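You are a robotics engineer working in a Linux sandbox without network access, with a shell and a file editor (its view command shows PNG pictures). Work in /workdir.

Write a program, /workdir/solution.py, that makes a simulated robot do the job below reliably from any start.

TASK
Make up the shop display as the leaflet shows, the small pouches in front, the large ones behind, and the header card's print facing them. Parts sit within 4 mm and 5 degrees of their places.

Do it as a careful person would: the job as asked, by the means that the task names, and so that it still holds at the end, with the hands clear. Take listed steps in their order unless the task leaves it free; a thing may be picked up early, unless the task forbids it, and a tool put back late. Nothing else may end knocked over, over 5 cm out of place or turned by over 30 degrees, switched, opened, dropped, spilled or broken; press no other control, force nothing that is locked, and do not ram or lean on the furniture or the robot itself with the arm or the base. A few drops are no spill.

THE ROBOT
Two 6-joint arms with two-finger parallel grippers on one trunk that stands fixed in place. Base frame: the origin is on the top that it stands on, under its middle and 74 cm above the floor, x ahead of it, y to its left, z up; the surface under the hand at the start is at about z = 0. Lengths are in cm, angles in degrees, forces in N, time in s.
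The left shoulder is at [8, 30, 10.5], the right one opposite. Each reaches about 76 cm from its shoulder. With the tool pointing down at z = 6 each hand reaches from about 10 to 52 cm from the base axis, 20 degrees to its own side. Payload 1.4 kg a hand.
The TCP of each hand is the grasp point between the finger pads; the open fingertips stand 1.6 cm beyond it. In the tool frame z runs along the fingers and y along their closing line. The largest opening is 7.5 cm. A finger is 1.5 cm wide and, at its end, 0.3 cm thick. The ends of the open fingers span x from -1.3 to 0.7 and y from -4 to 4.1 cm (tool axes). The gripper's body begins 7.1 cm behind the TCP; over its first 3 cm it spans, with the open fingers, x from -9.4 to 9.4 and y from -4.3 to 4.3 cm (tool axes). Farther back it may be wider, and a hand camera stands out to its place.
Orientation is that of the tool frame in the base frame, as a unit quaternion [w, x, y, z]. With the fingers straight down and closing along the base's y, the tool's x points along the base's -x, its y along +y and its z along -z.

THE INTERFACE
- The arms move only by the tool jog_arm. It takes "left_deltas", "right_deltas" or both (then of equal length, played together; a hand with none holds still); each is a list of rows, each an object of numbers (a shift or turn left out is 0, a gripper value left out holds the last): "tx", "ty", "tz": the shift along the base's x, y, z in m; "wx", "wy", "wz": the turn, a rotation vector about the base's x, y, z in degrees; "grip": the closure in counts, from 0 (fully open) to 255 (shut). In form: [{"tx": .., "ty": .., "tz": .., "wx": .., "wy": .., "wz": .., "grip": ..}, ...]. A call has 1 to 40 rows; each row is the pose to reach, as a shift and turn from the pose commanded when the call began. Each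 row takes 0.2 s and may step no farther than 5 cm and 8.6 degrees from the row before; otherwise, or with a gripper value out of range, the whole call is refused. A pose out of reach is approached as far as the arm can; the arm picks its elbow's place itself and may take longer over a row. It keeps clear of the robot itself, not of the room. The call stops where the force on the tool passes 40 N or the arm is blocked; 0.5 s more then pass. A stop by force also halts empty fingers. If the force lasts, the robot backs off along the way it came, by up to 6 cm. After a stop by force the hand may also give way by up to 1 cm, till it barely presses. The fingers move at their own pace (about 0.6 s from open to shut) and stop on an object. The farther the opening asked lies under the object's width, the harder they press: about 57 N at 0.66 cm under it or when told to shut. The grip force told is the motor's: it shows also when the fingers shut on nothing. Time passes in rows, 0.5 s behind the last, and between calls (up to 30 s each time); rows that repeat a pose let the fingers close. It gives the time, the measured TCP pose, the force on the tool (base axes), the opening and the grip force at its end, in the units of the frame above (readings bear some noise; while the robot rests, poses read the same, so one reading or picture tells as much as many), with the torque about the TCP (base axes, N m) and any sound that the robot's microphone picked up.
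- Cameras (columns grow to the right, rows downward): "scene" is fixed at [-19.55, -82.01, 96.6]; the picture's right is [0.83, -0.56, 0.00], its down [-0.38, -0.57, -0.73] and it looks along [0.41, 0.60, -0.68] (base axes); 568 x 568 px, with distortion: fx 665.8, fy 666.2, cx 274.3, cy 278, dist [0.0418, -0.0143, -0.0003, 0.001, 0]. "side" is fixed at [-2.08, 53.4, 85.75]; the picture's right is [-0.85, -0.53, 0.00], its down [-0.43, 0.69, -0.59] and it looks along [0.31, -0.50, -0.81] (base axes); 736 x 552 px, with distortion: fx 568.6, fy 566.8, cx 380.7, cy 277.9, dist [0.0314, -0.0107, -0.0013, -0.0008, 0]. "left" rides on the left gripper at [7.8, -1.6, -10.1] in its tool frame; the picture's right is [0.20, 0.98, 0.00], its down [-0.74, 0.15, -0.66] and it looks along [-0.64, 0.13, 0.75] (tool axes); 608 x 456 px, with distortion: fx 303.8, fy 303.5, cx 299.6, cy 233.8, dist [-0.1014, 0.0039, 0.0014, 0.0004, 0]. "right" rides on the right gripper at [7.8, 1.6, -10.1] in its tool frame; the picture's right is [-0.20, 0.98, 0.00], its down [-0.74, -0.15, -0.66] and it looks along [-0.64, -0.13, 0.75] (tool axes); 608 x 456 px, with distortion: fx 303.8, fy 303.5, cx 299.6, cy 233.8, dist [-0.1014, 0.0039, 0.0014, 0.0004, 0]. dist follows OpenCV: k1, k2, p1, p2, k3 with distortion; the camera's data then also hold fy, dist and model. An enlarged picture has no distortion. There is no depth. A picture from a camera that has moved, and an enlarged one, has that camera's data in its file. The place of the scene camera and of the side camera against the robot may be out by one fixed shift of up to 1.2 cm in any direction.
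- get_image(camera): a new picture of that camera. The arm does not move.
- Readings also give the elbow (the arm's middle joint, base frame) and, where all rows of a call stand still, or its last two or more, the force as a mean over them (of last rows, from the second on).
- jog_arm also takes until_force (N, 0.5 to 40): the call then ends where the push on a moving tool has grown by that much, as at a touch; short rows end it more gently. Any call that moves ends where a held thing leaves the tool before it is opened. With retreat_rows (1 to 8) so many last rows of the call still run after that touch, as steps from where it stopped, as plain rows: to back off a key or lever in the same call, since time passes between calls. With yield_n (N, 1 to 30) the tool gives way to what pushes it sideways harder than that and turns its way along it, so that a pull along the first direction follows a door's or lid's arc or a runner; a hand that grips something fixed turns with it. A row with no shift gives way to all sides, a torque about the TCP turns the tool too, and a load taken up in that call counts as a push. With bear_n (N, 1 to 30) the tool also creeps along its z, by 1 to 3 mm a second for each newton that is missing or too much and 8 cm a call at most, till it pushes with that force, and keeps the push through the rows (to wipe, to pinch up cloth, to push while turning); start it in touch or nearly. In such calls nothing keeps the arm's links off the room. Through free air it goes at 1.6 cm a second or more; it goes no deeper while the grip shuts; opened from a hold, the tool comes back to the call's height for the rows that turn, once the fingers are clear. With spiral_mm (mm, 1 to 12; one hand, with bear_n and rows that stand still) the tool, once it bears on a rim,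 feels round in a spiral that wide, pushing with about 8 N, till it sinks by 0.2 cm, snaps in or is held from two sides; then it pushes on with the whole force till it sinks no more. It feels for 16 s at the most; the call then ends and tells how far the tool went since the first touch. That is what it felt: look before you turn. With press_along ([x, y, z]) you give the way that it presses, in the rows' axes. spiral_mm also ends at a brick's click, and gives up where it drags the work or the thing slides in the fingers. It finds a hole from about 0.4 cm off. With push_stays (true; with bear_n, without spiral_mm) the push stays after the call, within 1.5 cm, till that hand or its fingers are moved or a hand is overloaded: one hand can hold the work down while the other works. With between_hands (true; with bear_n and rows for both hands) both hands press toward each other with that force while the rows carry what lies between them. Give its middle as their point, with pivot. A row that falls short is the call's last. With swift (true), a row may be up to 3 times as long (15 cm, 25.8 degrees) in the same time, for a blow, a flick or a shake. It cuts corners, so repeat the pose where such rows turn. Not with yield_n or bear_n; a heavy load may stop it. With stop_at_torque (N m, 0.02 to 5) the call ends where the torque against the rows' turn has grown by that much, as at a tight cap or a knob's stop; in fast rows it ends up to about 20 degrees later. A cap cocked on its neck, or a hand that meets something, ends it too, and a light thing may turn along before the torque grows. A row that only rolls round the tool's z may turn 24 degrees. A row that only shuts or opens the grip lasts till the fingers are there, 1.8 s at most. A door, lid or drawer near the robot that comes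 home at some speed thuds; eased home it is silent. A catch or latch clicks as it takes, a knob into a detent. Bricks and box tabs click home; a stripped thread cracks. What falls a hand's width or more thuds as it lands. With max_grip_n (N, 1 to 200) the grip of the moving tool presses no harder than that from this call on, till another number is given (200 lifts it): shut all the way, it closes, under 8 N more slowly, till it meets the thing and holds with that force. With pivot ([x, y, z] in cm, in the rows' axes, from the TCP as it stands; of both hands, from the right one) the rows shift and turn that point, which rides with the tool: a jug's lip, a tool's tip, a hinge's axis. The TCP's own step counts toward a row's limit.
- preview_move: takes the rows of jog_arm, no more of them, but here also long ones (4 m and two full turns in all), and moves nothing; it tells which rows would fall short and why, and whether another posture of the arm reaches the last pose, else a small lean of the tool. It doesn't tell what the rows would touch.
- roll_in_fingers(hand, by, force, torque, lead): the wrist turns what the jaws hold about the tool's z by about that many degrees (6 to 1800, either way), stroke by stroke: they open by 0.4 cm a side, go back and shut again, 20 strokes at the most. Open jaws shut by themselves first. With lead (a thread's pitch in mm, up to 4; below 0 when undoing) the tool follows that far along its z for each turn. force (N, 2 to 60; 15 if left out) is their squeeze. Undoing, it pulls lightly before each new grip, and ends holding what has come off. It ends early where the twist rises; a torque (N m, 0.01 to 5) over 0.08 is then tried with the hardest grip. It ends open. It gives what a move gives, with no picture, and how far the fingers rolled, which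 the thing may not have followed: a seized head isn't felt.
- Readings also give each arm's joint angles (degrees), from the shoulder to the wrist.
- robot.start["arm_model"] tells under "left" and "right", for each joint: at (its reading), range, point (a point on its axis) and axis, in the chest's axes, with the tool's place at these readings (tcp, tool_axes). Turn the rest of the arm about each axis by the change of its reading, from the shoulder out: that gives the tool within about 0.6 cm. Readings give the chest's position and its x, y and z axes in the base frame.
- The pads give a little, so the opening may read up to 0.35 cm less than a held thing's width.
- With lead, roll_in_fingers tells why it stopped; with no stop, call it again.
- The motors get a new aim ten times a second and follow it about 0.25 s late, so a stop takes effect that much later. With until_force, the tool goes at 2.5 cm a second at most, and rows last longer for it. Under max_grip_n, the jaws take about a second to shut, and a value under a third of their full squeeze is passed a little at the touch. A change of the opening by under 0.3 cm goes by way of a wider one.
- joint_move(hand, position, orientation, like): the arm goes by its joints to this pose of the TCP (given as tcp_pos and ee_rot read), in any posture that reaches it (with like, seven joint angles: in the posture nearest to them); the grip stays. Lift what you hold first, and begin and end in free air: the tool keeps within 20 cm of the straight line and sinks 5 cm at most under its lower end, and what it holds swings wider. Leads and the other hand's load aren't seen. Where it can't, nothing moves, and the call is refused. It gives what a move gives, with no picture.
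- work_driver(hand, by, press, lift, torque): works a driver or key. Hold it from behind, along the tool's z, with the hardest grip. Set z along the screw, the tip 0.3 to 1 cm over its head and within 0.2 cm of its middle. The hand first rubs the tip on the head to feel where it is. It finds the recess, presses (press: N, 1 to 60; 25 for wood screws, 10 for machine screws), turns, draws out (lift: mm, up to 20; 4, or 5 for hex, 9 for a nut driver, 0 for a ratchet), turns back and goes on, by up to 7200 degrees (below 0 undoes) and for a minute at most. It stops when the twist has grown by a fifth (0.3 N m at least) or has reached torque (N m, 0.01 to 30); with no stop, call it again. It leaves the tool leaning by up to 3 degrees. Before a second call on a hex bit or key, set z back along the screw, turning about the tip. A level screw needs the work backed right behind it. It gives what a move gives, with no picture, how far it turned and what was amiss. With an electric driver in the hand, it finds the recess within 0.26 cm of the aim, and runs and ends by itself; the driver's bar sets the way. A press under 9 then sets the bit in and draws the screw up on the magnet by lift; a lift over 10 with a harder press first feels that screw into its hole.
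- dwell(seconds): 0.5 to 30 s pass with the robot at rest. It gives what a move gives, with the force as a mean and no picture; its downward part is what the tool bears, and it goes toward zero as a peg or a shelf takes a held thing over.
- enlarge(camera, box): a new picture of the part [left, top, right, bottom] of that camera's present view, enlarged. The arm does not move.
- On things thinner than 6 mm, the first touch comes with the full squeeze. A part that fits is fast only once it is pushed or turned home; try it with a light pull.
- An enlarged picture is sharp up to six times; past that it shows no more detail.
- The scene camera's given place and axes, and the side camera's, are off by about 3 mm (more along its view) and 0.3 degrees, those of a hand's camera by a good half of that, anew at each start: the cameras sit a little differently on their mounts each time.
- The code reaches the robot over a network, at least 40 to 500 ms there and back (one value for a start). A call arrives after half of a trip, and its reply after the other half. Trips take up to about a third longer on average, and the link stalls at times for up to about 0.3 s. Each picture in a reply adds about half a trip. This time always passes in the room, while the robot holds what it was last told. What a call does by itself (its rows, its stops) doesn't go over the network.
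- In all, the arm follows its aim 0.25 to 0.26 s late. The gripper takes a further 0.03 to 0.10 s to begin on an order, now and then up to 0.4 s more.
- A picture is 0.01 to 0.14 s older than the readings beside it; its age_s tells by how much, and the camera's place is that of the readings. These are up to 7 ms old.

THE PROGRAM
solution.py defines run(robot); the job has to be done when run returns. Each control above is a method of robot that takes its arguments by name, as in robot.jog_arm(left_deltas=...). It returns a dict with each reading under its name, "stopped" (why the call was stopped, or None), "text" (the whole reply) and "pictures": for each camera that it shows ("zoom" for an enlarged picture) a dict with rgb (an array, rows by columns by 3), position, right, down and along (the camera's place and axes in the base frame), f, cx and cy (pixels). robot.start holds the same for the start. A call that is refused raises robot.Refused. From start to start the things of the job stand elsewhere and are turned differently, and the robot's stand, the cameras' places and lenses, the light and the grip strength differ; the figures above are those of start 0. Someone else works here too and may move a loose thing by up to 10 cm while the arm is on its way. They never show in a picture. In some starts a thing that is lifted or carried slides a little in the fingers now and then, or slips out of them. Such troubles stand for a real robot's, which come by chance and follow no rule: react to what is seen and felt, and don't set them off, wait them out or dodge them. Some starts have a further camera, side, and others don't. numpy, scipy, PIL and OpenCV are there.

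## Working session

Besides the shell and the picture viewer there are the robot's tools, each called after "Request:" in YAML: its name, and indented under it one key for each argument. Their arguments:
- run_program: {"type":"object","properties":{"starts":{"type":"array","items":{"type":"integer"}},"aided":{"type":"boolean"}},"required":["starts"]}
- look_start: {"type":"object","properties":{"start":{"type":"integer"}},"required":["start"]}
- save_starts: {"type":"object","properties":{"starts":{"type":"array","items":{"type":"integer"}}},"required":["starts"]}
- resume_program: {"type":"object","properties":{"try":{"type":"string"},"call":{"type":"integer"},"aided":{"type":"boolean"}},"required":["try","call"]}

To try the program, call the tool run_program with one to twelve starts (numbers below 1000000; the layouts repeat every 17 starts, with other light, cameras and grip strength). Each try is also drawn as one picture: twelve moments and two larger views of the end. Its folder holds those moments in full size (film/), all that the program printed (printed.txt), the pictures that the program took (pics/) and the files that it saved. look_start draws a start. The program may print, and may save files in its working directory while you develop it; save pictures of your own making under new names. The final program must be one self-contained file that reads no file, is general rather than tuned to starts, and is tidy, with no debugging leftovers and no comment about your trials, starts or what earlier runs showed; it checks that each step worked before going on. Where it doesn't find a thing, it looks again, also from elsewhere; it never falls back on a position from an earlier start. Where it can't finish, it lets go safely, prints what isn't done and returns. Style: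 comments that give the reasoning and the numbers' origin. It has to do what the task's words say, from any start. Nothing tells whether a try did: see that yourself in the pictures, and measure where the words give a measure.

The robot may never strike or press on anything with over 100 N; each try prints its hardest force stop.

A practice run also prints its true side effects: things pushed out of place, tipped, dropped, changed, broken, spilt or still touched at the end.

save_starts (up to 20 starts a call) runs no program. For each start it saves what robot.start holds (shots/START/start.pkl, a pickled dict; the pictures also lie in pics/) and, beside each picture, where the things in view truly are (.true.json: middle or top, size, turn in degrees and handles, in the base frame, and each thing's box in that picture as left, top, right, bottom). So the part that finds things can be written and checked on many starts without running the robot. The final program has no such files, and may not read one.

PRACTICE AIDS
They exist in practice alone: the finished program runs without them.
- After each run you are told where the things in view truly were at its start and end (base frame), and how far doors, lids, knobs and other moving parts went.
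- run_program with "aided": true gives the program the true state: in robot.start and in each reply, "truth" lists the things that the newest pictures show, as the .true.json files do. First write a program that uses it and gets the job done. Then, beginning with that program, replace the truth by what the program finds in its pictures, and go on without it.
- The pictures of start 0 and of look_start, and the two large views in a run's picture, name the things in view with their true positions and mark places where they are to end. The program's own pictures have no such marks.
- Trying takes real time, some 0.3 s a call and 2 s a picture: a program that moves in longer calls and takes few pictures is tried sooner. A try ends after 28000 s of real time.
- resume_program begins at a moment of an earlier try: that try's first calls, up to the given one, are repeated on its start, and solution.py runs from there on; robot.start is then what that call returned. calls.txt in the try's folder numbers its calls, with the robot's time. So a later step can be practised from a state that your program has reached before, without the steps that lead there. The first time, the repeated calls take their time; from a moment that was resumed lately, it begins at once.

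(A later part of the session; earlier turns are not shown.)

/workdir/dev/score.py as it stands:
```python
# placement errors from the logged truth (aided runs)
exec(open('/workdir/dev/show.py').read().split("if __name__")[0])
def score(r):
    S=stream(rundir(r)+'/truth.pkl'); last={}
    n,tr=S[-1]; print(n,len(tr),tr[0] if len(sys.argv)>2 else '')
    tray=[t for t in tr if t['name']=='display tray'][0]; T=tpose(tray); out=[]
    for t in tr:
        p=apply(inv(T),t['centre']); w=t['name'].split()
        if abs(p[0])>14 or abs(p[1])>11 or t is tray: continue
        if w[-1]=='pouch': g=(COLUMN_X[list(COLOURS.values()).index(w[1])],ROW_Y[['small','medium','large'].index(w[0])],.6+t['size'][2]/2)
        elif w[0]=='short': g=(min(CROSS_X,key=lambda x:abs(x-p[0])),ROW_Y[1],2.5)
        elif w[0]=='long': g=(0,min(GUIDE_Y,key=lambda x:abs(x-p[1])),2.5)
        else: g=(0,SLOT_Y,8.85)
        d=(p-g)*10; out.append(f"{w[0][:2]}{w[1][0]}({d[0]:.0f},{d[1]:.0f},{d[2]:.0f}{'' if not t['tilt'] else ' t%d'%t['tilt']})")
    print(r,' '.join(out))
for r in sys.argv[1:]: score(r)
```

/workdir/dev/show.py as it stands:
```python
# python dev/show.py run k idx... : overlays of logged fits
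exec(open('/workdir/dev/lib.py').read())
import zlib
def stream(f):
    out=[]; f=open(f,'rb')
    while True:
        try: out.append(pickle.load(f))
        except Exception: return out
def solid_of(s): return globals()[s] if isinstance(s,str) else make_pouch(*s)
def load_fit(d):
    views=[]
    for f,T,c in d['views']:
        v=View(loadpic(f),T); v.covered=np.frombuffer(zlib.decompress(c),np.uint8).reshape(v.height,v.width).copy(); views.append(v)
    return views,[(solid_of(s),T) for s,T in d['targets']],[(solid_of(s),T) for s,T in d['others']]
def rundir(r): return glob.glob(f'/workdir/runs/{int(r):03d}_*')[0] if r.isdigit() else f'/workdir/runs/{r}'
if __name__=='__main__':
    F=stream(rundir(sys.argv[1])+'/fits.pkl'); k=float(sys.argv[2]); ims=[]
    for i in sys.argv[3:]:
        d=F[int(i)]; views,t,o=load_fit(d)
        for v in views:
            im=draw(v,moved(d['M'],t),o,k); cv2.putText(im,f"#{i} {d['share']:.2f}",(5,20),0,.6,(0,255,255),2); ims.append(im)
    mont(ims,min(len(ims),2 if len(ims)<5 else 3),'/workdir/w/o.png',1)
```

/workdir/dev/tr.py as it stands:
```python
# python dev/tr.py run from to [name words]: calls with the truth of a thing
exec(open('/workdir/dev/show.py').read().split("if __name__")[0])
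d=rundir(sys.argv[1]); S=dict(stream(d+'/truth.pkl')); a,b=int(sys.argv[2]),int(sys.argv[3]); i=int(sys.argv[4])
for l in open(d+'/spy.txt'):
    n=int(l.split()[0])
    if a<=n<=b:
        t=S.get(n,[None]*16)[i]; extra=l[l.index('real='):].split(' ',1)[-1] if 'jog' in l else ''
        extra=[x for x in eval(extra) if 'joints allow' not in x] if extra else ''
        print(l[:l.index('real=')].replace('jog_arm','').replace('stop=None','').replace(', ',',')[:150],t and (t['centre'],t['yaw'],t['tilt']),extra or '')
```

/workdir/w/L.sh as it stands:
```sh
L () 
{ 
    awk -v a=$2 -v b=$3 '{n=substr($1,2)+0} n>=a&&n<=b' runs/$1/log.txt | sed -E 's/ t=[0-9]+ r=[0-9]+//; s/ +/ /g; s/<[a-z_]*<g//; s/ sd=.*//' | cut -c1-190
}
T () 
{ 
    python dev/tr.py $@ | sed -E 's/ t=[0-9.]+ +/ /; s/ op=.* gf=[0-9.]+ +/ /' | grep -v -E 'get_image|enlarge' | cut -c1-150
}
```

Request:
run_program:
  starts: [112,113,114,115,116,118,121,122,123,126,127,105]
  aided: true

```text
start 112: the program ran to its end; ended at 1303 s after 717 calls; force stops 0; side effects: none; picture: runs/022_start112/film.png
truly, at the start (base frame, cm): display tray middle [29.5, 5.8, 2.2], turned -163.0 degrees; short divider middle [15.6, 39.3, 2.7], turned -82.0 degrees; short divider middle [19.2, 39.8, 2.7], turned -82.0 degrees; short divider middle [22.7, 40.3, 2.7], turned -82.0 degrees; long divider middle [26.3, 40.8, 2.7], turned -82.0 degrees; long divider middle [29.9, 41.4, 2.7], turned -82.0 degrees; header card middle [33.8, 41.9, 9.1], turned -82.0 degrees; small blue pouch middle [12.0, -17.5, 3.6], turned -83.0 degrees; small orange pouch middle [28.4, -22.9, 3.6], turned -83.0 degrees; small red pouch middle [8.8, -5.9, 3.6], turned -149.0 degrees; small green pouch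 middle [18.8, -12.4, 3.6], turned -85.0 degrees; medium blue pouch middle [26.8, -30.7, 4.5], turned -81.0 degrees; medium orange pouch middle [27.0, -14.4, 4.5], turned -63.0 degrees; medium red pouch middle [33.9, -32.5, 4.5], turned -78.0 degrees; medium green pouch middle [35.4, -14.2, 4.5], turned 100.0 degrees; large blue pouch middle [34.9, -22.4, 5.4], turned -79.0 degrees
truly, at the end (base frame, cm): display tray middle [29.4, 5.8, 2.2], turned -163.0 degrees; short divider middle [35.5, 8.0, 2.5], turned 107.0 degrees; short divider middle [29.4, 6.1, 2.5], turned 107.0 degrees; short divider middle [23.2, 4.3, 2.5], turned -73.0 degrees; long divider middle [28.4, 9.2, 2.5], turned -163.0 degrees; long divider middle [30.3, 3.1, 2.5], turned 17.0 degrees; header card middle [32.3, -3.4, 8.9], turned -163.0 degrees; small blue pouch middle [36.7, 14.9, 4.2], turned 129.0 degrees; small orange pouch middle [30.6, 13.2, 4.2], turned -6.0 degrees; small red pouch middle [24.5, 11.4, 4.2], turned -103.0 degrees; small green pouch middle [18.4, 9.4, 4.2], turned -173.0 degrees; medium blue pouch middle [38.4, 9.1, 5.1], turned 41.0 degrees; medium orange pouch middle [32.6, 7.0, 5.1], turned -16.0 degrees; medium red pouch middle [26.4, 5.4, 5.1], turned -32.0 degrees; medium green pouch middle [20.3, 3.5, 5.1], turned 148.0 degrees; large blue pouch middle [40.4, 2.9, 6.0], turned -17.0 degrees
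The display is made up.
calls 717 pics 242 t=1301 real=2380

start 113: the program ran to its end; ended at 1330 s after 766 calls; force stops 0; side effects: none; picture: runs/022_start113/film.png
truly, at the start (base frame, cm): display tray middle [30.9, 1.3, 2.2], turned -86.0 degrees; short divider middle [19.6, 31.4, 2.7], turned -74.0 degrees; short divider middle [23.0, 32.4, 2.7], turned -74.0 degrees; short divider middle [26.5, 33.4, 2.7], turned -74.0 degrees; long divider middle [30.0, 34.4, 2.7], turned -74.0 degrees; long divider middle [33.4, 35.4, 2.7], turned -74.0 degrees; header card middle [37.2, 36.4, 9.1], turned -74.0 degrees; small blue pouch middle [15.6, -23.5, 3.6], turned -47.0 degrees; small orange pouch middle [32.2, -27.9, 3.6], turned -83.0 degrees; small red pouch middle [24.9, -18.0, 3.6], turned -111.0 degrees; small green pouch middle [24.3, -28.7, 3.6], turned -68.0 degrees; medium blue pouch middle [32.4, -36.0, 4.5], turned -75.0 degrees; medium orange pouch middle [31.9, -19.5, 4.5], turned -85.0 degrees; medium red pouch middle [38.9, -38.5, 4.5], turned -92.0 degrees; medium green pouch middle [40.3, -17.3, 4.5], turned -116.0 degrees; large blue pouch middle [39.4, -26.1, 5.4], turned -92.0 degrees
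truly, at the end (base frame, cm): display tray middle [30.9, 1.3, 2.2], turned -86.0 degrees; short divider middle [30.1, 7.6, 2.5], turned 4.0 degrees; short divider middle [30.5, 1.3, 2.5], turned 4.0 degrees; short divider middle [31.0, -5.2, 2.5], turned 4.0 degrees; long divider middle [27.4, 1.0, 2.5], turned 94.0 degrees; long divider middle [33.7, 1.4, 2.5], turned 94.0 degrees; header card middle [40.5, 2.0, 8.9], turned -86.0 degrees; small blue pouch middle [23.6, 10.4, 4.2], turned -88.0 degrees; small orange pouch middle [23.9, 3.9, 4.2], turned -19.0 degrees; small red pouch middle [24.6, -2.3, 4.2], turned -62.0 degrees; small green pouch middle [24.9, -8.7, 4.2], turned -50.0 degrees; medium blue pouch middle [30.0, 10.9, 5.1], turned -11.0 degrees; medium orange pouch middle [30.4, 4.5, 5.1], turned -21.0 degrees; medium red pouch middle [30.7, -1.9, 5.1], turned -28.0 degrees; medium green pouch middle [31.3, -8.2, 5.1], turned -157.0 degrees; large blue pouch middle [36.2, 11.3, 6.0], turned -43.0 degrees
The display is made up.
calls 766 pics 252 t=1328 real=2416

start 114: the program ran to its end; ended at 1527 s after 959 calls; force stops 0; side effects: none; picture: runs/022_start114/film.png
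truly, at the start (base frame, cm): display tray middle [31.0, 1.7, 2.2], turned 154.0 degrees; short divider middle [18.2, 29.2, 2.7], turned -77.0 degrees; short divider middle [21.7, 30.0, 2.7], turned -77.0 degrees; short divider middle [25.2, 30.8, 2.7], turned -77.0 degrees; long divider middle [28.7, 31.6, 2.7], turned -77.0 degrees; long divider middle [32.3, 32.4, 2.7], turned -77.0 degrees; header card middle [36.1, 33.3, 9.1], turned -77.0 degrees; small blue pouch middle [24.8, -36.1, 3.6], turned -97.0 degrees; small orange pouch middle [31.5, -27.4, 3.6], turned -77.0 degrees; small red pouch middle [22.8, -18.3, 3.6], turned -101.0 degrees; small green pouch middle [15.5, -25.9, 3.6], turned -46.0 degrees; medium blue pouch middle [32.5, -38.2, 4.5], turned -67.0 degrees; medium orange pouch middle [32.7, -19.6, 4.5], turned -82.0 degrees; medium red pouch middle [46.7, -27.6, 4.5], turned -71.0 degrees; medium green pouch middle [40.0, -18.3, 4.5], turned -79.0 degrees; large blue pouch middle [39.8, -26.1, 5.4], turned -87.0 degrees
truly, at the end (base frame, cm): display tray middle [31.0, 1.7, 2.2], turned 153.0 degrees; short divider middle [36.8, -0.8, 2.5], turned -117.0 degrees; short divider middle [31.1, 2.1, 2.5], turned 64.0 degrees; short divider middle [25.3, 4.9, 2.5], turned -116.0 degrees; long divider middle [32.5, 4.9, 2.5], turned -26.0 degrees; long divider middle [29.7, -0.8, 2.5], turned -27.0 degrees; header card middle [26.6, -6.9, 8.9], turned 153.0 degrees; small blue pouch middle [42.5, 3.5, 4.2], turned 87.0 degrees; small orange pouch middle [36.7, 6.1, 4.2], turned -59.0 degrees; small red pouch middle [31.2, 9.0, 4.2], turned 8.0 degrees; small green pouch middle [25.4, 12.0, 4.2], turned 108.0 degrees; medium blue pouch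 middle [39.5, -2.3, 5.1], turned 146.0 degrees; medium orange pouch middle [34.0, 0.8, 5.1], turned 27.0 degrees; medium red pouch middle [28.2, 3.5, 5.1], turned 37.0 degrees; medium green pouch middle [22.4, 6.3, 5.1], turned -30.0 degrees; large blue pouch middle [36.8, -7.9, 6.0], turned -53.0 degrees
The display is made up.
calls 959 pics 317 t=1525 real=2900

start 115: the program ran to its end; ended at 1486 s after 845 calls; force stops 0; side effects: none; picture: runs/022_start115/film.png
truly, at the start (base frame, cm): display tray middle [38.2, 20.7, 2.2], turned -89.0 degrees; short divider middle [12.4, 47.1, 2.7], turned -58.0 degrees; short divider middle [15.4, 49.1, 2.7], turned -58.0 degrees; short divider middle [18.5, 51.0, 2.7], turned -58.0 degrees; long divider middle [21.5, 52.9, 2.7], turned -58.0 degrees; long divider middle [24.6, 54.8, 2.7], turned -58.0 degrees; header card middle [27.9, 56.9, 9.1], turned -58.0 degrees; small blue pouch middle [15.0, -15.3, 3.6], turned -84.0 degrees; small orange pouch middle [32.1, -7.0, 3.6], turned 47.0 degrees; small red pouch middle [14.2, 5.3, 3.6], turned -131.0 degrees; small green pouch middle [24.3, -3.2, 3.6], turned -63.0 degrees; medium blue pouch middle [32.8, -15.8, 4.5], turned -92.0 degrees; medium orange pouch middle [21.9, 9.4, 4.5], turned -95.0 degrees; medium red pouch middle [39.1, -14.6, 4.5], turned -94.0 degrees; medium green pouch middle [34.8, 2.5, 4.5], turned 109.0 degrees; large blue pouch middle [40.4, -7.3, 5.4], turned -1.0 degrees
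truly, at the end (base frame, cm): display tray middle [38.2, 20.7, 2.2], turned -89.0 degrees; short divider middle [37.7, 27.1, 2.5], turned -178.0 degrees; short divider middle [37.9, 20.7, 2.5], turned -178.0 degrees; short divider middle [38.0, 14.3, 2.5], turned -178.0 degrees; long divider middle [34.6, 20.6, 2.5], turned 91.0 degrees; long divider middle [41.0, 20.7, 2.5], turned -89.0 degrees; header card middle [36.6, 62.0, 0.2], turned -58.0 degrees; small blue pouch middle [31.3, 30.1, 4.2], turned -68.0 degrees; small orange pouch middle [31.6, 23.9, 4.2], turned -101.0 degrees; small red pouch middle [31.6, 17.3, 4.2], turned -100.0 degrees; small green pouch middle [31.8, 11.0, 4.2], turned 118.0 degrees; medium blue pouch middle [37.6, 30.2, 5.1], turned -118.0 degrees; medium orange pouch middle [37.9, 23.9, 5.1], turned -139.0 degrees; medium red pouch middle [38.1, 17.2, 5.1], turned -77.0 degrees; medium green pouch middle [38.2, 11.0, 5.1], turned 155.0 degrees; large blue pouch middle [44.0, 30.4, 6.0], turned -15.0 degrees
the medium orange pouch isn't where it was; trying again
the hands can't pass on the header card; trying again
the hands can't pass on the header card; trying again
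the hands can't pass on the header card; trying again
the hands can't pass on the header card; trying again
the hands can't pass on the header card; trying again
the hands can't pass on the header card; trying again
the hands can't pass on the header card; trying again
the hands can't pass on the header card
Not done: header card
calls 845 pics 256 t=1486 real=2941

start 116: the program ran to its end; ended at 2072 s after 1043 calls; force stops 0; side effects: none; picture: runs/022_start116/film.png
truly, at the start (base frame, cm): display tray middle [27.7, 20.8, 2.2], turned 9.0 degrees; short divider middle [14.0, 54.7, 2.7], turned -111.0 degrees; short divider middle [17.3, 53.4, 2.7], turned -111.0 degrees; short divider middle [20.7, 52.1, 2.7], turned -111.0 degrees; long divider middle [24.0, 50.8, 2.7], turned -111.0 degrees; long divider middle [27.4, 49.5, 2.7], turned -111.0 degrees; header card middle [31.1, 48.1, 9.1], turned -111.0 degrees; small blue pouch middle [14.8, -12.6, 3.6], turned -63.0 degrees; small orange pouch middle [32.0, -8.3, 3.6], turned -75.0 degrees; small red pouch middle [17.0, 2.3, 3.6], turned -107.0 degrees; small green pouch middle [20.2, -4.9, 3.6], turned -83.0 degrees; medium blue pouch middle [32.2, -16.5, 4.5], turned -87.0 degrees; medium orange pouch middle [31.6, 1.9, 4.5], turned -76.0 degrees; medium red pouch middle [40.5, -14.3, 4.5], turned -114.0 degrees; medium green pouch middle [39.1, 3.0, 4.5], turned 64.0 degrees; large blue pouch middle [40.1, -4.2, 5.4], turned 88.0 degrees
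truly, at the end (base frame, cm): display tray middle [27.8, 20.8, 2.2], turned 9.0 degrees; short divider middle [21.5, 19.5, 2.5], turned 100.0 degrees; short divider middle [27.9, 20.5, 2.5], turned 100.0 degrees; short divider middle [34.2, 21.5, 2.5], turned 100.0 degrees; long divider middle [28.4, 17.3, 2.5], turned -171.0 degrees; long divider middle [27.3, 23.6, 2.5], turned -171.0 degrees; header card middle [26.4, 30.3, 8.9], turned 9.0 degrees; small blue pouch middle [19.5, 12.7, 4.2], turned -129.0 degrees; small orange pouch middle [25.8, 13.7, 4.2], turned -141.0 degrees; small red pouch middle [32.2, 14.6, 4.2], turned -98.0 degrees; small green pouch middle [38.7, 15.6, 4.2], turned 30.0 degrees; medium blue pouch middle [18.3, 19.1, 5.1], turned -3.0 degrees; medium orange pouch middle [24.7, 19.8, 5.1], turned -126.0 degrees; medium red pouch middle [31.0, 20.9, 5.1], turned 0.0 degrees; medium green pouch middle [37.3, 21.8, 5.1], turned 44.0 degrees; large blue pouch middle [17.5, 25.1, 6.0], turned 67.0 degrees
the small green pouch isn't where it was; trying again
the medium blue pouch doesn't go in; trying again
the medium red pouch isn't where it was; trying again
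the medium red pouch isn't where it was; trying again
the medium red pouch isn't where it was; trying again
the medium red pouch isn't where it was; trying again
the medium red pouch isn't where it was; trying again
the large orange pouch isn't where it was; trying again
the large orange pouch isn't where it was; trying again
The display is made up.
calls 1043 pics 360 t=2070 real=3594

start 118: the program ran to its end; ended at 1517 s after 920 calls; force stops 0; side effects: none; picture: runs/022_start118/film.png
truly, at the start (base frame, cm): display tray middle [31.8, 12.4, 2.2], turned -166.0 degrees; short divider middle [27.3, 44.0, 2.7], turned -83.0 degrees; short divider middle [30.9, 44.4, 2.7], turned -83.0 degrees; short divider middle [34.4, 44.8, 2.7], turned -83.0 degrees; long divider middle [38.0, 45.2, 2.7], turned -83.0 degrees; long divider middle [41.6, 45.6, 2.7], turned -83.0 degrees; header card middle [45.5, 46.0, 9.1], turned -83.0 degrees; small blue pouch middle [17.0, -22.6, 3.6], turned -104.0 degrees; small orange pouch middle [33.1, -13.5, 3.6], turned -90.0 degrees; small red pouch middle [22.6, -6.9, 3.6], turned -133.0 degrees; small green pouch middle [12.4, -10.0, 3.6], turned -56.0 degrees; medium blue pouch middle [31.9, -26.7, 4.5], turned 148.0 degrees; medium orange pouch middle [32.3, -7.1, 4.5], turned -79.0 degrees; medium red pouch middle [48.9, -23.6, 4.5], turned -75.0 degrees; medium green pouch middle [41.3, -6.6, 4.5], turned -89.0 degrees; large blue pouch middle [39.3, -16.4, 5.4], turned -90.0 degrees
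truly, at the end (base frame, cm): display tray middle [31.8, 12.4, 2.2], turned -166.0 degrees; short divider middle [38.0, 14.3, 2.5], turned 104.0 degrees; short divider middle [31.8, 12.8, 2.5], turned 104.0 degrees; short divider middle [25.6, 11.3, 2.5], turned -76.0 degrees; long divider middle [31.0, 15.9, 2.5], turned -166.0 degrees; long divider middle [32.5, 9.7, 2.5], turned 14.0 degrees; header card middle [34.1, 3.3, 8.9], turned -166.0 degrees; small blue pouch middle [39.5, 21.2, 4.2], turned 164.0 degrees; small orange pouch middle [33.4, 19.6, 4.2], turned 162.0 degrees; small red pouch middle [27.1, 18.1, 4.2], turned 60.0 degrees; small green pouch middle [21.0, 16.6, 4.2], turned -118.0 degrees; medium blue pouch middle [41.0, 15.0, 5.1], turned -124.0 degrees; medium orange pouch middle [34.9, 13.5, 5.1], turned 84.0 degrees; medium red pouch middle [28.7, 11.9, 5.1], turned -17.0 degrees; medium green pouch middle [22.4, 10.6, 5.1], turned -31.0 degrees; large blue pouch middle [42.7, 8.8, 6.0], turned -32.0 degrees
the hand has met something at the header card; trying again
The display is made up.
calls 920 pics 278 t=1515 real=2781

start 121: the program ran to its end; ended at 1607 s after 949 calls; force stops 0; side effects: none; picture: runs/022_start121/film.png
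truly, at the start (base frame, cm): display tray middle [31.9, 12.6, 2.2], turned -96.0 degrees; short divider middle [27.2, 42.2, 2.7], turned -73.0 degrees; short divider middle [30.6, 43.2, 2.7], turned -73.0 degrees; short divider middle [34.1, 44.3, 2.7], turned -73.0 degrees; long divider middle [37.5, 45.4, 2.7], turned -73.0 degrees; long divider middle [40.9, 46.5, 2.7], turned -73.0 degrees; header card middle [44.7, 47.7, 9.1], turned -73.0 degrees; small blue pouch middle [13.3, -18.9, 3.6], turned -78.0 degrees; small orange pouch middle [31.8, -20.7, 3.6], turned -51.0 degrees; small red pouch middle [15.9, 0.8, 3.6], turned -103.0 degrees; small green pouch middle [24.5, -14.9, 3.6], turned -79.0 degrees; medium blue pouch middle [32.3, -28.7, 4.5], turned -91.0 degrees; medium orange pouch middle [31.8, -7.3, 4.5], turned -59.0 degrees; medium red pouch middle [39.5, -27.0, 4.5], turned -74.0 degrees; medium green pouch middle [39.1, -5.7, 4.5], turned -90.0 degrees; large blue pouch middle [41.0, -17.2, 5.4], turned -90.0 degrees
truly, at the end (base frame, cm): display tray middle [31.9, 12.6, 2.2], turned -96.0 degrees; short divider middle [32.1, 18.9, 2.5], turned -6.0 degrees; short divider middle [31.4, 12.6, 2.5], turned -6.0 degrees; short divider middle [30.8, 6.2, 2.5], turned -6.0 degrees; long divider middle [28.3, 12.9, 2.5], turned 84.0 degrees; long divider middle [34.7, 12.2, 2.5], turned -96.0 degrees; header card middle [41.5, 11.8, 8.9], turned -96.0 degrees; small blue pouch middle [26.0, 22.8, 4.2], turned -146.0 degrees; small orange pouch middle [25.4, 16.5, 4.2], turned 124.0 degrees; small red pouch middle [24.9, 10.1, 4.2], turned -124.0 degrees; small green pouch middle [24.2, 3.9, 4.2], turned 65.0 degrees; medium blue pouch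 middle [32.5, 21.9, 5.1], turned 98.0 degrees; medium orange pouch middle [31.9, 15.9, 5.1], turned -96.0 degrees; medium red pouch middle [31.2, 9.4, 5.1], turned -21.0 degrees; medium green pouch middle [30.5, 3.1, 5.1], turned -96.0 degrees; large blue pouch middle [38.8, 21.6, 6.0], turned -171.0 degrees
the fingers missed the small blue pouch; trying again
The display is made up.
calls 949 pics 284 t=1605 real=2758

start 122: the program ran to its end; ended at 1279 s after 825 calls; force stops 0; side effects: none; picture: runs/022_start122/film.png
truly, at the start (base frame, cm): display tray middle [31.7, 10.0, 2.2], turned -175.0 degrees; short divider middle [19.2, 43.5, 2.7], turned -93.0 degrees; short divider middle [22.8, 43.3, 2.7], turned -93.0 degrees; short divider middle [26.4, 43.1, 2.7], turned -93.0 degrees; long divider middle [30.0, 42.9, 2.7], turned -93.0 degrees; long divider middle [33.6, 42.7, 2.7], turned -93.0 degrees; header card middle [37.6, 42.5, 9.1], turned -93.0 degrees; small blue pouch middle [21.6, -24.3, 3.6], turned -80.0 degrees; small orange pouch middle [31.9, -15.0, 3.6], turned -95.0 degrees; small red pouch middle [15.6, -6.3, 3.6], turned -134.0 degrees; small green pouch middle [24.0, -8.0, 3.6], turned -100.0 degrees; medium blue pouch middle [31.9, -23.8, 4.5], turned -74.0 degrees; medium orange pouch middle [32.6, -6.6, 4.5], turned -68.0 degrees; medium red pouch middle [47.9, -28.0, 4.5], turned -29.0 degrees; medium green pouch middle [39.2, -8.3, 4.5], turned -88.0 degrees; large blue pouch middle [39.2, -15.5, 5.4], turned 128.0 degrees
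truly, at the end (base frame, cm): display tray middle [31.7, 10.0, 2.2], turned -175.0 degrees; short divider middle [38.1, 11.1, 2.5], turned 95.0 degrees; short divider middle [31.7, 10.5, 2.5], turned 95.0 degrees; short divider middle [25.4, 9.9, 2.5], turned 95.0 degrees; long divider middle [31.5, 13.6, 2.5], turned -175.0 degrees; long divider middle [32.1, 7.2, 2.5], turned -175.0 degrees; header card middle [32.7, 0.3, 8.9], turned -175.0 degrees; small blue pouch middle [40.7, 17.7, 4.2], turned 75.0 degrees; small orange pouch middle [34.4, 17.1, 4.2], turned -45.0 degrees; small red pouch middle [28.1, 16.5, 4.2], turned 51.0 degrees; small green pouch middle [21.6, 15.9, 4.2], turned 25.0 degrees; medium blue pouch middle [41.4, 11.2, 5.1], turned -24.0 degrees; medium orange pouch middle [35.0, 10.6, 5.1], turned -32.0 degrees; medium red pouch middle [28.7, 10.3, 5.1], turned 21.0 degrees; medium green pouch middle [22.1, 9.6, 5.1], turned -114.0 degrees; large blue pouch middle [41.8, 5.1, 6.0], turned 178.0 degrees
the left arm fell short; trying again
the left arm fell short; trying again
The display is made up.
calls 825 pics 259 t=1277 real=2414

start 123: the program ran to its end; ended at 1463 s after 823 calls; force stops 0; side effects: none; picture: runs/022_start123/film.png
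truly, at the start (base frame, cm): display tray middle [28.6, 23.7, 2.2], turned 179.0 degrees; short divider middle [15.6, 58.4, 2.7], turned -115.0 degrees; short divider middle [18.8, 56.9, 2.7], turned -115.0 degrees; short divider middle [22.1, 55.4, 2.7], turned -115.0 degrees; long divider middle [25.4, 53.9, 2.7], turned -115.0 degrees; long divider middle [28.6, 52.4, 2.7], turned -115.0 degrees; header card middle [32.2, 50.8, 9.1], turned -115.0 degrees; small blue pouch middle [14.3, -14.0, 3.6], turned -56.0 degrees; small orange pouch middle [31.4, -7.7, 3.6], turned -80.0 degrees; small red pouch middle [16.4, 8.5, 3.6], turned -123.0 degrees; small green pouch middle [17.4, -3.6, 3.6], turned -106.0 degrees; medium blue pouch middle [31.4, -15.1, 4.5], turned -99.0 degrees; medium orange pouch middle [31.6, 0.9, 4.5], turned 81.0 degrees; medium red pouch middle [48.0, -15.1, 4.5], turned -62.0 degrees; medium green pouch middle [31.7, 7.6, 4.5], turned -85.0 degrees; large blue pouch middle [40.7, -6.1, 5.4], turned -85.0 degrees
truly, at the end (base frame, cm): display tray middle [28.6, 23.7, 2.2], turned 179.0 degrees; short divider middle [35.0, 23.9, 2.5], turned -93.0 degrees; short divider middle [28.6, 24.1, 2.5], turned -92.0 degrees; short divider middle [22.2, 24.2, 2.5], turned -92.0 degrees; long divider middle [28.8, 27.3, 2.5], turned 179.0 degrees; long divider middle [28.5, 20.9, 2.5], turned 179.0 degrees; header card middle [28.5, 14.1, 8.9], turned 179.0 degrees; small blue pouch middle [38.5, 30.4, 4.2], turned 153.0 degrees; small orange pouch middle [32.2, 30.5, 4.2], turned -66.0 degrees; small red pouch middle [25.8, 30.5, 4.2], turned -139.0 degrees; small green pouch middle [19.4, 30.7, 4.2], turned -17.0 degrees; medium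 blue pouch middle [38.2, 23.8, 5.1], turned -100.0 degrees; medium orange pouch middle [32.0, 23.8, 5.1], turned 65.0 degrees; medium red pouch middle [25.7, 24.1, 5.1], turned -3.0 degrees; medium green pouch middle [19.1, 24.4, 5.1], turned -56.0 degrees; large blue pouch middle [38.1, 17.6, 6.0], turned 63.0 degrees
something has been moved; trying again
The display is made up.
calls 823 pics 268 t=1461 real=2622

start 126: the program ran to its end; ended at 1612 s after 906 calls; force stops 0; side effects: none; picture: runs/022_start126/film.png
truly, at the start (base frame, cm): display tray middle [36.0, 20.6, 2.2], turned -47.0 degrees; short divider middle [55.2, 50.2, 2.7], turned -142.0 degrees; short divider middle [57.4, 47.4, 2.7], turned -142.0 degrees; short divider middle [59.6, 44.5, 2.7], turned -142.0 degrees; long divider middle [61.8, 41.7, 2.7], turned -142.0 degrees; long divider middle [64.0, 38.8, 2.7], turned -142.0 degrees; header card middle [66.4, 35.7, 9.1], turned -142.0 degrees; small blue pouch middle [3.9, 11.9, 3.6], turned -103.0 degrees; small orange pouch middle [17.9, 0.3, 3.6], turned -130.0 degrees; small red pouch middle [21.1, 13.2, 3.6], turned -148.0 degrees; small green pouch middle [13.7, 7.8, 3.6], turned -94.0 degrees; medium blue pouch middle [11.8, -5.8, 4.5], turned -103.0 degrees; medium orange pouch middle [26.4, 8.4, 4.5], turned -126.0 degrees; medium red pouch middle [15.3, -12.3, 4.5], turned -142.0 degrees; medium green pouch middle [30.2, 0.4, 4.5], turned -115.0 degrees; large blue pouch middle [24.0, -3.1, 5.4], turned -136.0 degrees
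truly, at the end (base frame, cm): display tray middle [36.0, 20.6, 2.2], turned -47.0 degrees; short divider middle [31.4, 25.1, 2.5], turned -137.0 degrees; short divider middle [35.7, 20.4, 2.5], turned -137.0 degrees; short divider middle [40.1, 15.7, 2.5], turned -137.0 degrees; long divider middle [33.4, 18.2, 2.5], turned 133.0 degrees; long divider middle [38.1, 22.6, 2.5], turned 133.0 degrees; header card middle [42.9, 27.3, 8.9], turned -47.0 degrees; small blue pouch middle [24.6, 23.3, 4.2], turned -106.0 degrees; small orange pouch middle [28.9, 18.5, 4.2], turned -13.0 degrees; small red pouch middle [33.2, 13.7, 4.2], turned -105.0 degrees; small green pouch middle [37.7, 9.1, 4.2], turned -81.0 degrees; medium blue pouch middle [29.4, 27.5, 5.1], turned -31.0 degrees; medium orange pouch middle [33.7, 22.8, 5.1], turned -128.0 degrees; medium red pouch middle [38.0, 18.2, 5.1], turned -10.0 degrees; medium green pouch middle [42.5, 13.3, 5.1], turned -102.0 degrees; large blue pouch middle [34.0, 31.9, 6.0], turned -138.0 degrees
something has been moved; trying again
something has been moved; trying again
something has been moved; trying again
something has been moved; trying again
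the left arm stopped in row 17 (left hand): the held thing left the tool; the commanded pose is now the measured one; trying again
the hands can't pass on the header card; trying again
the hands can't pass on the header card; trying again
The display is made up.
calls 906 pics 297 t=1611 real=3152

start 127: the program ran to its end; ended at 1085 s after 714 calls; force stops 0; side effects: none; picture: runs/022_start127/film.png
truly, at the start (base frame, cm): display tray middle [32.5, 0.8, 2.2], turned -91.0 degrees; short divider middle [19.8, 29.6, 2.7], turned -73.0 degrees; short divider middle [23.3, 30.6, 2.7], turned -73.0 degrees; short divider middle [26.7, 31.7, 2.7], turned -73.0 degrees; long divider middle [30.1, 32.8, 2.7], turned -73.0 degrees; long divider middle [33.6, 33.8, 2.7], turned -73.0 degrees; header card middle [37.4, 35.0, 9.1], turned -73.0 degrees; small blue pouch middle [16.1, -23.7, 3.6], turned -95.0 degrees; small orange pouch middle [34.1, -29.4, 3.6], turned -54.0 degrees; small red pouch middle [23.6, -18.0, 3.6], turned -110.0 degrees; small green pouch middle [24.3, -28.6, 3.6], turned -33.0 degrees; medium blue pouch middle [31.1, -38.6, 4.5], turned -98.0 degrees; medium orange pouch middle [31.3, -18.3, 4.5], turned -88.0 degrees; medium red pouch middle [38.6, -37.8, 4.5], turned -69.0 degrees; medium green pouch middle [39.6, -17.0, 4.5], turned -80.0 degrees; large blue pouch middle [41.5, -25.7, 5.4], turned -71.0 degrees
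truly, at the end (base frame, cm): display tray middle [32.5, 0.8, 2.2], turned -91.0 degrees; short divider middle [32.2, 7.2, 2.5], turned -1.0 degrees; short divider middle [32.1, 0.8, 2.5], turned -1.0 degrees; short divider middle [32.0, -5.6, 2.5], turned -1.0 degrees; long divider middle [28.9, 0.9, 2.5], turned -91.0 degrees; long divider middle [35.3, 0.8, 2.5], turned 89.0 degrees; header card middle [42.3, 0.4, 8.9], turned -91.0 degrees; small blue pouch middle [25.9, 10.5, 4.2], turned -111.0 degrees; small orange pouch middle [25.9, 4.1, 4.2], turned -11.0 degrees; small red pouch middle [25.9, -2.1, 4.2], turned -66.0 degrees; small green pouch middle [25.7, -8.6, 4.2], turned -79.0 degrees; medium blue pouch middle [32.4, 10.7, 5.1], turned -39.0 degrees; medium orange pouch middle [32.3, 4.1, 5.1], turned -30.0 degrees; medium red pouch middle [32.1, -2.4, 5.1], turned -10.0 degrees; medium green pouch middle [32.0, -8.8, 5.1], turned -65.0 degrees; large blue pouch middle [38.9, 10.4, 6.0], turned -28.0 degrees
The display is made up.
calls 714 pics 242 t=1084 real=2089

start 105: the program ran to its end; ended at 1835 s after 881 calls; force stops 0; side effects: none; picture: runs/022_start105/film.png
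truly, at the start (base frame, cm): display tray middle [31.7, 10.0, 2.2], turned -175.0 degrees; short divider middle [19.2, 43.5, 2.7], turned -93.0 degrees; short divider middle [22.8, 43.3, 2.7], turned -93.0 degrees; short divider middle [26.4, 43.1, 2.7], turned -93.0 degrees; long divider middle [30.0, 42.9, 2.7], turned -93.0 degrees; long divider middle [33.6, 42.7, 2.7], turned -93.0 degrees; header card middle [37.6, 42.5, 9.1], turned -93.0 degrees; small blue pouch middle [21.6, -24.3, 3.6], turned -80.0 degrees; small orange pouch middle [31.9, -15.0, 3.6], turned -95.0 degrees; small red pouch middle [15.6, -6.3, 3.6], turned -134.0 degrees; small green pouch middle [24.0, -8.0, 3.6], turned -100.0 degrees; medium blue pouch middle [31.9, -23.8, 4.5], turned -74.0 degrees; medium orange pouch middle [32.6, -6.6, 4.5], turned -68.0 degrees; medium red pouch middle [47.9, -28.0, 4.5], turned -29.0 degrees; medium green pouch middle [39.2, -8.3, 4.5], turned -88.0 degrees; large blue pouch middle [39.2, -15.5, 5.4], turned 128.0 degrees
truly, at the end (base frame, cm): display tray middle [31.7, 10.0, 2.2], turned -175.0 degrees; short divider middle [38.1, 11.0, 2.5], turned 95.0 degrees; short divider middle [31.8, 10.4, 2.5], turned 96.0 degrees; short divider middle [25.3, 9.8, 2.5], turned 96.0 degrees; long divider middle [31.4, 13.6, 2.5], turned -175.0 degrees; long divider middle [32.1, 7.2, 2.5], turned -175.0 degrees; header card middle [32.6, 0.4, 8.9], turned -175.0 degrees; small blue pouch middle [40.8, 17.5, 4.2], turned -74.0 degrees; small orange pouch middle [34.3, 16.9, 4.2], turned -45.0 degrees; small red pouch middle [27.7, 16.4, 4.2], turned 111.0 degrees; small green pouch middle [21.5, 15.7, 4.2], turned -49.0 degrees; medium blue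 pouch middle [41.2, 11.2, 5.1], turned -24.0 degrees; medium orange pouch middle [34.7, 10.7, 5.1], turned -32.0 degrees; medium red pouch middle [28.6, 10.3, 5.1], turned 22.0 degrees; medium green pouch middle [22.3, 9.7, 5.1], turned -114.0 degrees; large blue pouch middle [41.9, 5.2, 6.0], turned 179.0 degrees
the large red pouch doesn't go in; trying again
the rack isn't where it was; trying again
the rack isn't where it was; trying again
the rack isn't where it was; trying again
The display is made up.
calls 881 pics 281 t=1832 real=3071
```

```bash
cd /workdir && cp -r src w/src_bak5; python dev/score.py $(ls runs | grep 022_) 2>/dev/null | grep 022; for d in runs/022_*; do echo "== $d"; grep -E '!!|STOPPED|REFUSED' $d/log.txt | sed -E 's/ t=[0-9]+ r=[0-9]+//; s/ +/ /g' | cut -c1-110 | head -9; done
```

```text
022_start105 shd(-1,-1,0) shd(-1,-0,0 t1) shd(-0,-0,0) lod(-0,-1,0) lod(-2,0,0) hec(-1,-0,1) smb(-1,0,0) smo(0,1,0) smr(2,-0,0) smg(1,1,0) meb(0,-0,0) meo(2,-1,0) mer(-1,-2,0) meg(-2,-2,0) lab(-1,-3,0)
022_start112 shd(-1,0,0) shd(-1,1,0) shd(-0,-0,0) lod(-0,-0,0) lod(-1,0,0) hec(-1,-0,1) smb(-0,1,0) smo(-1,-0,0) smr(-2,-1,0) smg(-1,0,0) meb(0,-2,0) meo(-2,1,0) mer(-2,-1,0) meg(-2,-1,0) lab(-1,-0,0)
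022_start113 shd(1,-0,0) shd(-0,-0,0) shd(1,-0,0) lod(1,0,0) lod(1,-0,0) hec(-0,-0,1) smb(0,1,0) smo(1,-1,0) smr(-0,2,0) smg(-0,0,0) meb(-0,1,0) meo(-0,1,0) mer(-0,-1,0) meg(-1,1,0) lab(-0,-0,0)
022_start114 shd(1,-1,0) shd(1,-1,0) shd(1,1,0) lod(1,-0,0) lod(0,0,0) hec(0,0,1) smb(2,-1,0) smo(1,2,0) smr(-1,1,0) smg(1,1,0) meb(2,1,0) meo(1,-2,0) mer(1,0,0) meg(2,2,0) lab(1,-1,0)
022_start115 shd(-0,-0,0) shd(-0,1,0) shd(-0,0,0) lod(0,-1,0) lod(0,-0,0) smb(1,-0,0) smo(-1,2,0) smr(1,0,0) smg(-0,1,0) meb(1,-1,0) meo(-0,1,0) mer(3,2,0) meg(1,2,0) lab(0,-0,0)
022_start116 shd(-0,1,0) shd(1,0,0) shd(0,0,0) lod(0,-0,0) lod(-1,0,0) hec(1,-0,1) smb(1,-0,0) smo(1,0,0) smr(2,-1,0) smg(4,-1,0) meb(-0,2,0) meo(-0,-2,0) mer(-0,-1,0) meg(-1,-1,0) lab(1,-1,0)
022_start118 shd(-1,0,0) shd(-1,-0,0) shd(-1,-1,0) lod(-1,-1,0) lod(-0,-0,0) hec(-0,-3,1 t2) smb(-0,0,0) smo(-1,1,0) smr(-0,0,0) smg(-1,0,0) meb(0,1,0) meo(-1,0,0) mer(-1,1,0) meg(-0,-2,0) lab(-1,1,0)
022_start121 shd(1,-1,0) shd(1,-1,0) shd(1,-1,0) lod(1,-1,0) lod(1,0,0) hec(-2,-0,1) smb(1,-2,0) smo(0,-2,0) smr(0,-0,0) smg(-1,-0,0) meb(3,-0,0) meo(-1,0,0) mer(1,-0,0) meg(-0,-0,0) lab(-1,-1,0)
022_start122 shd(-1,-2,0) shd(-0,-1,0) shd(-1,-1,0) lod(-1,-1,0) lod(-2,0,0) hec(-2,1,1 t1) smb(-0,-2,0) smo(-1,-1,0) smr(-2,-1,0) smg(-1,-1,0) meb(-2,-0,0) meo(-1,0,0) mer(-2,-2,0) meg(-0,-1,0) lab(-0,-2,0)
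022_start123 shd(0,0,0) shd(0,-0,0) shd(0,-0,0) lod(-1,-1,0) lod(1,-0,0) hec(-1,-0,1) smb(-2,-2,0) smo(-3,-2,0) smr(-3,-1,0) smg(-3,-1,0) meb(0,1,0) meo(-2,2,0) mer(-3,0,0) meg(-1,-2,0) lab(-0,-1,0)
022_start126 shd(-0,1,0) shd(-1,-0,0 t1) shd(-0,0,0) lod(-0,-0,0) lod(-0,1,0) hec(-2,-0,1) smb(-1,2,0) smo(-1,1,0) smr(-1,-1,0) smg(-0,1,0) meb(1,2,0) meo(0,2,0) mer(-1,2,0) meg(2,1,0) lab(-0,2,0)
022_start127 shd(0,-1,0 t2) shd(0,-0,0 t1) shd(0,-0,0) lod(-0,-1,0) lod(-0,-0,0) hec(2,2,1 t1) smb(0,-1,0) smo(0,0,0) smr(-2,2,0) smg(-1,1,0) meb(-3,1,0) meo(-1,1,0) mer(0,0,0) meg(0,0,0) lab(-1,2,0)
== runs/022_start105
[665] !! stand Trouble("the large red pouch doesn't go in") 
[759] !! fetch Surprise("the rack isn't where it was") 
[777] !! fetch Surprise("the rack isn't where it was") 
[795] !! fetch Surprise("the rack isn't where it was") 
== runs/022_start112
== runs/022_start113
== runs/022_start114
== runs/022_start115
[501] !! fetch Surprise("the medium orange pouch isn't where it was") 
[808] !! pass_on Trouble("the hands can't pass on the header card") 
[811] !! pass_on Trouble("the hands can't pass on the header card") 
[814] !! pass_on Trouble("the hands can't pass on the header card") 
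[822] !! pass_on Trouble("the hands can't pass on the header card") 
[824] !! pass_on Trouble("the hands can't pass on the header card") 
[826] !! pass_on Trouble("the hands can't pass on the header card") 
[834] !! pass_on Trouble("the hands can't pass on the header card") 
[836] !! pass_on Trouble("the hands can't pass on the header card") 
== runs/022_start116
[407] !! fetch Surprise("the small green pouch isn't where it was") 
[546] !! stand Trouble("the medium blue pouch doesn't go in") 
[598] !! fetch Surprise("the medium red pouch isn't where it was") 
[613] !! fetch Surprise("the medium red pouch isn't where it was") 
[628] !! fetch Surprise("the medium red pouch isn't where it was") 
[643] !! fetch Surprise("the medium red pouch isn't where it was") 
[658] !! fetch Surprise("the medium red pouch isn't where it was") 
[777] !! fetch Surprise("the large orange pouch isn't where it was") 
[792] !! fetch Surprise("the large orange pouch isn't where it was") 
== runs/022_start118
[838] !! fetch Surprise('the hand has met something at the header card') 
== runs/022_start121
[337] !! fetch Surprise('the fingers missed the small blue pouch') 
== runs/022_start122
[370] !! fetch Trouble('the left arm fell short') 
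[386] !! fetch Trouble('the left arm fell short') 
== runs/022_start123
[23] !! glance Surprise('something has been moved') 
== runs/022_start126
[345] !! glance Surprise('something has been moved') 
[441] !! glance Surprise('something has been moved') 
[457] !! glance Surprise('something has been moved') 
[647] !! glance Surprise('something has been moved') 
[720] STOPPED stopped in row 17 (left hand): the held thing left the tool; the commanded pose is now the measu
[721] !! fetch Surprise('the left arm stopped in row 17 (left hand): the held thing left the tool; the command
[812] !! pass_on Trouble("the hands can't pass on the header card") 
[815] !! pass_on Trouble("the hands can't pass on the header card") 
== runs/022_start127
```

```bash
cd /workdir && . w/L.sh; grep OFFSETS runs/022_start116/log.txt runs/022_start123/log.txt runs/022_start115/log.txt | cut -c1-220;  L 022_start116 400 460 | grep -v "> \(glance\|locate\|plan\|move\)" | head -70
```

```text
runs/022_start116/log.txt:[1043 t=2070 r=3594] OFFSETS ['0.05', '0.05', '0.07', '0.11', '0.02', '0.14', '0.08', '0.12', '0.31', '0.17', '0.12', '0.07', '0.14', '0.08', '0.02', '0.23', '0.14', '0.08']
runs/022_start123/log.txt:[823 t=1461 r=2622] OFFSETS ['0.02', '0.03', '0.11', '0.03', '0.03', '0.23', '0.28', '0.20', '0.22', '0.06', '0.27', '0.23', '0.12', '0.10', '0.19', '0.20', '0.09', '0.05']
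runs/022_start115/log.txt:[845 t=1486 r=2941] OFFSETS ['0.04', '0.06', '0.04', '0.01', '0.05', '0.02', '0.19', '0.02', '0.09', '0.06', '0.07', '0.29', '0.05', '0.02', '0.09', '0.12', '0.07', 'inf']
[401] fit#276 fitted<follow_up<views_of_tray TRAY views=1 share=0.57 worst=0.54 n=677 x=[-0.03 0.02 0.19 -0.59 -0.12 -0.03]
[401] fit#277 inspect (7.1, 6) views=1 share=0.86 worst=0.77 n=49 x=[ 0.03 -0.03 0. -0. -0. 0. ]
[401] fit#278 inspect (7.1, 6) views=1 share=0.86 worst=0.77 n=50 x=[ 0.05 -0.04 0.01 -0.13 -0.29 0. ]
[401] OFFSET small red pouch 0.13 [ 0.12 -0.05 0. ]
[401] CHECKPOINT 401
[401] === MOVE small green pouch
[401] > make_room small green pouch Plan(2.1 left grip=[0. 0. 5.1] 8 + [270. 0.] [315. 0.] None)
[401] > give_way right 1.50
[401] > fetch small green pouch Plan(2.1 left grip=[0. 0. 5.1] 8 + [270. 0.] [315. 0.] None)
[405] ** TRUTH small green pouch [20.4, -4.9, 3.6] -> [26.0, -4.5, 3.6] yaw -83.0 -89.0 tilt 0 0
[406] news 0
[407] fit#279 sight (7.1, 7) views=1 share=0.00 worst=0.06 n=0 x=[0. 0. 0. 0. 0. 0.]
[407] fit#280 sight (8.9, 7) views=1 share=0.00 worst=0.06 n=0 x=[0. 0. 0. 0. 0. 0.]
[407] fit#281 sight (10.7, 7) views=1 share=0.00 worst=0.06 n=0 x=[0. 0. 0. 0. 0. 0.]
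[407] !! fetch Surprise("the small green pouch isn't where it was") 
[407] > get_clear
[409] > survey
[411] > overview
[417] fit#304 register TRAY views=1 share=0.86 worst=0.71 n=1335 x=[ 0.08 0.07 0.28 -0.09 0.1 -0.01]
[417] fit#305 register TRAY views=1 share=0.85 worst=0.73 n=1063 x=[-0.05 -0.22 0.34 -0.06 0.04 0.04]
[417] news 0
[417] > complete 
[417] CHECKPOINT 417
[417] === MOVE small green pouch
[417] > make_room small green pouch Plan(2.1 left grip=[0. 0. 5.1] 8 + [210. 0.] [315. 0.] None)
[417] > give_way right 1.50
[417] > fetch small green pouch Plan(2.1 left grip=[0. 0. 5.1] 8 + [210. 0.] [315. 0.] None)
[422] news 0
[423] ** TRUTH large blue pouch [39.1, 3.0, 4.5] -> [40.1, -4.2, 5.4] yaw 64.0 88.0 tilt 0 0
[423] ** TRUTH large orange pouch [40.1, -4.2, 5.4] -> [53.8, -6.1, 5.4] yaw 88.0 -96.0 tilt 0 0
[423] fit#326 sight (7.1, 7) views=1 share=0.83 worst=0.68 n=45 x=[-0.23 -0.42 0.07 -0.04 -0.11 -0. ]
[423] fit#327 sight (8.9, 7) views=1 share=0.44 worst=0.34 n=24 x=[ 0.24 0.1 -0.04 -0.05 0.07 0. ]
[423] fit#328 sight (10.7, 7) views=1 share=0.31 worst=0.23 n=18 x=[-0.23 -0.46 0.03 0.03 -0.03 0. ]
[425] settle 1 [-0.03 0.07 -0.17 -0.02 0.06 -0.17] F [-1.1, 2.0, -0.9]
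[426] settle 0 [-0.08 0.02 -0.01 -0.08 0.02 -0.01] F [-0.7, 3.5, 0.0]
[426] settle 0 [-0.08 0.02 -0.01 -0.08 0.02 -0.01] F [-0.7, 3.5, 0.0]
[428] > give_way right 0.30
[429] > bring small green pouch Plan(2.1 left grip=[0. 0. 5.1] 8 + [210. 0.] [315. 0.] None)
[432] > stand small green pouch Plan(2.1 left grip=[0. 0. 5.1] 8 + [210. 0.] [315. 0.] None)
[433] ** TRUTH medium green pouch [40.1, -4.2, 5.4] -> [39.1, 3.0, 4.5] yaw 88.0 64.0 tilt 0 0
[433] ** TRUTH large blue pouch [53.8, -6.1, 5.4] -> [40.1, -4.2, 5.4] yaw -96.0 88.0 tilt 0 0
[433] fit#329 fitted<follow_up<views_of_tray TRAY views=1 share=0.83 worst=0.69 n=375 x=[ 0.03 0. 0.34 -0.43 -0.14 0.29]
[433] fit#330 fitted<measure<measure (7.1, 7) views=1 share=0.56 worst=0.52 n=28 x=[ 0.12 -0.06 0.08 -0. -0.03 0. ]
[433] fit#331 fitted<measure<measure (7.1, 7) views=1 share=0.94 worst=0.78 n=44 x=[-0.17 0.12 0.72 -0.21 -0.33 0. ]
[433] MEASURED small green pouch True [ 0.11 -0. -0.74 -0.03 -0.39 0. ]
[434] settle 0 [0.05 0.11 0.04] F [-0.2, -1.2, 2.3]
[435] settle 0 [0.08 0.11 0.13] F [0.9, -0.1, 0.3]
[436] settle 0 [0.17 0.08 0.21] F [5.6, -3.6, 1.0]
[437] fit#332 fitted<follow_up<views_of_tray TRAY views=1 share=0.70 worst=0.64 n=333 x=[ 0.08 -0.11 0.22 0.02 -0.18 0.82]
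[437] fit#333 fitted<measure<measure (7.1, 7) views=1 share=0.84 worst=0.65 n=37 x=[-0.02 0. 0.02 0.02 0.01 0. ]
[437] fit#334 fitted<measure<measure (7.1, 7) views=1 share=0.89 worst=0.69 n=40 x=[-0.08 0.03 0.12 -0.13 -0.2 0. ]
[437] MEASURED small green pouch True [ 0.07 -0.02 -0.13 0.01 -0.24 -0. ]
[439] settle 1 [ 0.05 0.04 -0.1 ] F [-1.4, 0.7, 0.2]
[442] > let_go small green pouch tray
[446] fit#335 fitted<follow_up<views_of_tray TRAY views=1 share=0.79 worst=0.66 n=399 x=[-0.04 -0.04 0.31 -0.3 -0.21 -1.08]
[446] fit#336 inspect (7.1, 7) views=1 share=0.91 worst=0.79 n=48 x=[ 0.23 0.16 0. -0.01 0.01 -0. ]
[446] fit#337 inspect (7.1, 7) views=1 share=0.89 worst=0.78 n=48 x=[ 0.22 0.18 0.15 -0.33 -0.2 -0. ]
[446] OFFSET small green pouch 0.34 [0.34 0.03 0. ]
[446] CHECKPOINT 446
[446] === MOVE small green pouch
[446] > make_room small green pouch Plan(4.4 left grip=[0. 0. 5.1] 8 + [225. 0.] [315. 0.] None)
[446] > give_way right 1.50
[446] > fetch small green pouch Plan(4.4 left grip=[0. 0. 5.1] 8 + [225. 0.] [315. 0.] None)
[450] news 0
[451] fit#338 fitted<follow_up<sight TRAY views=1 share=0.77 worst=0.74 n=589 x=[-0.2 0.05 0.28 0.33 -0.39 -0.37]
[451] fit#339 sight (7.1, 7) views=1 share=0.90 worst=0.78 n=44 x=[ 0.11 0.04 -0.02 -0.03 0.03 -0. ]
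[452] settle 0 [0.06 0.04 0.21 0.08 0.05 0.2 ] F [2.4, 0.0, 2.5]
[454] settle 1 [-0.09 0.04 -0.09 -0.09 0.03 -0.09] F [0.4, 0.2, 0.6]
[454] settle 0 [-0.09 0.04 -0.09 -0.09 0.03 -0.09] F [0.4, 0.2, 0.6]
[456] > give_way right 0.30
```

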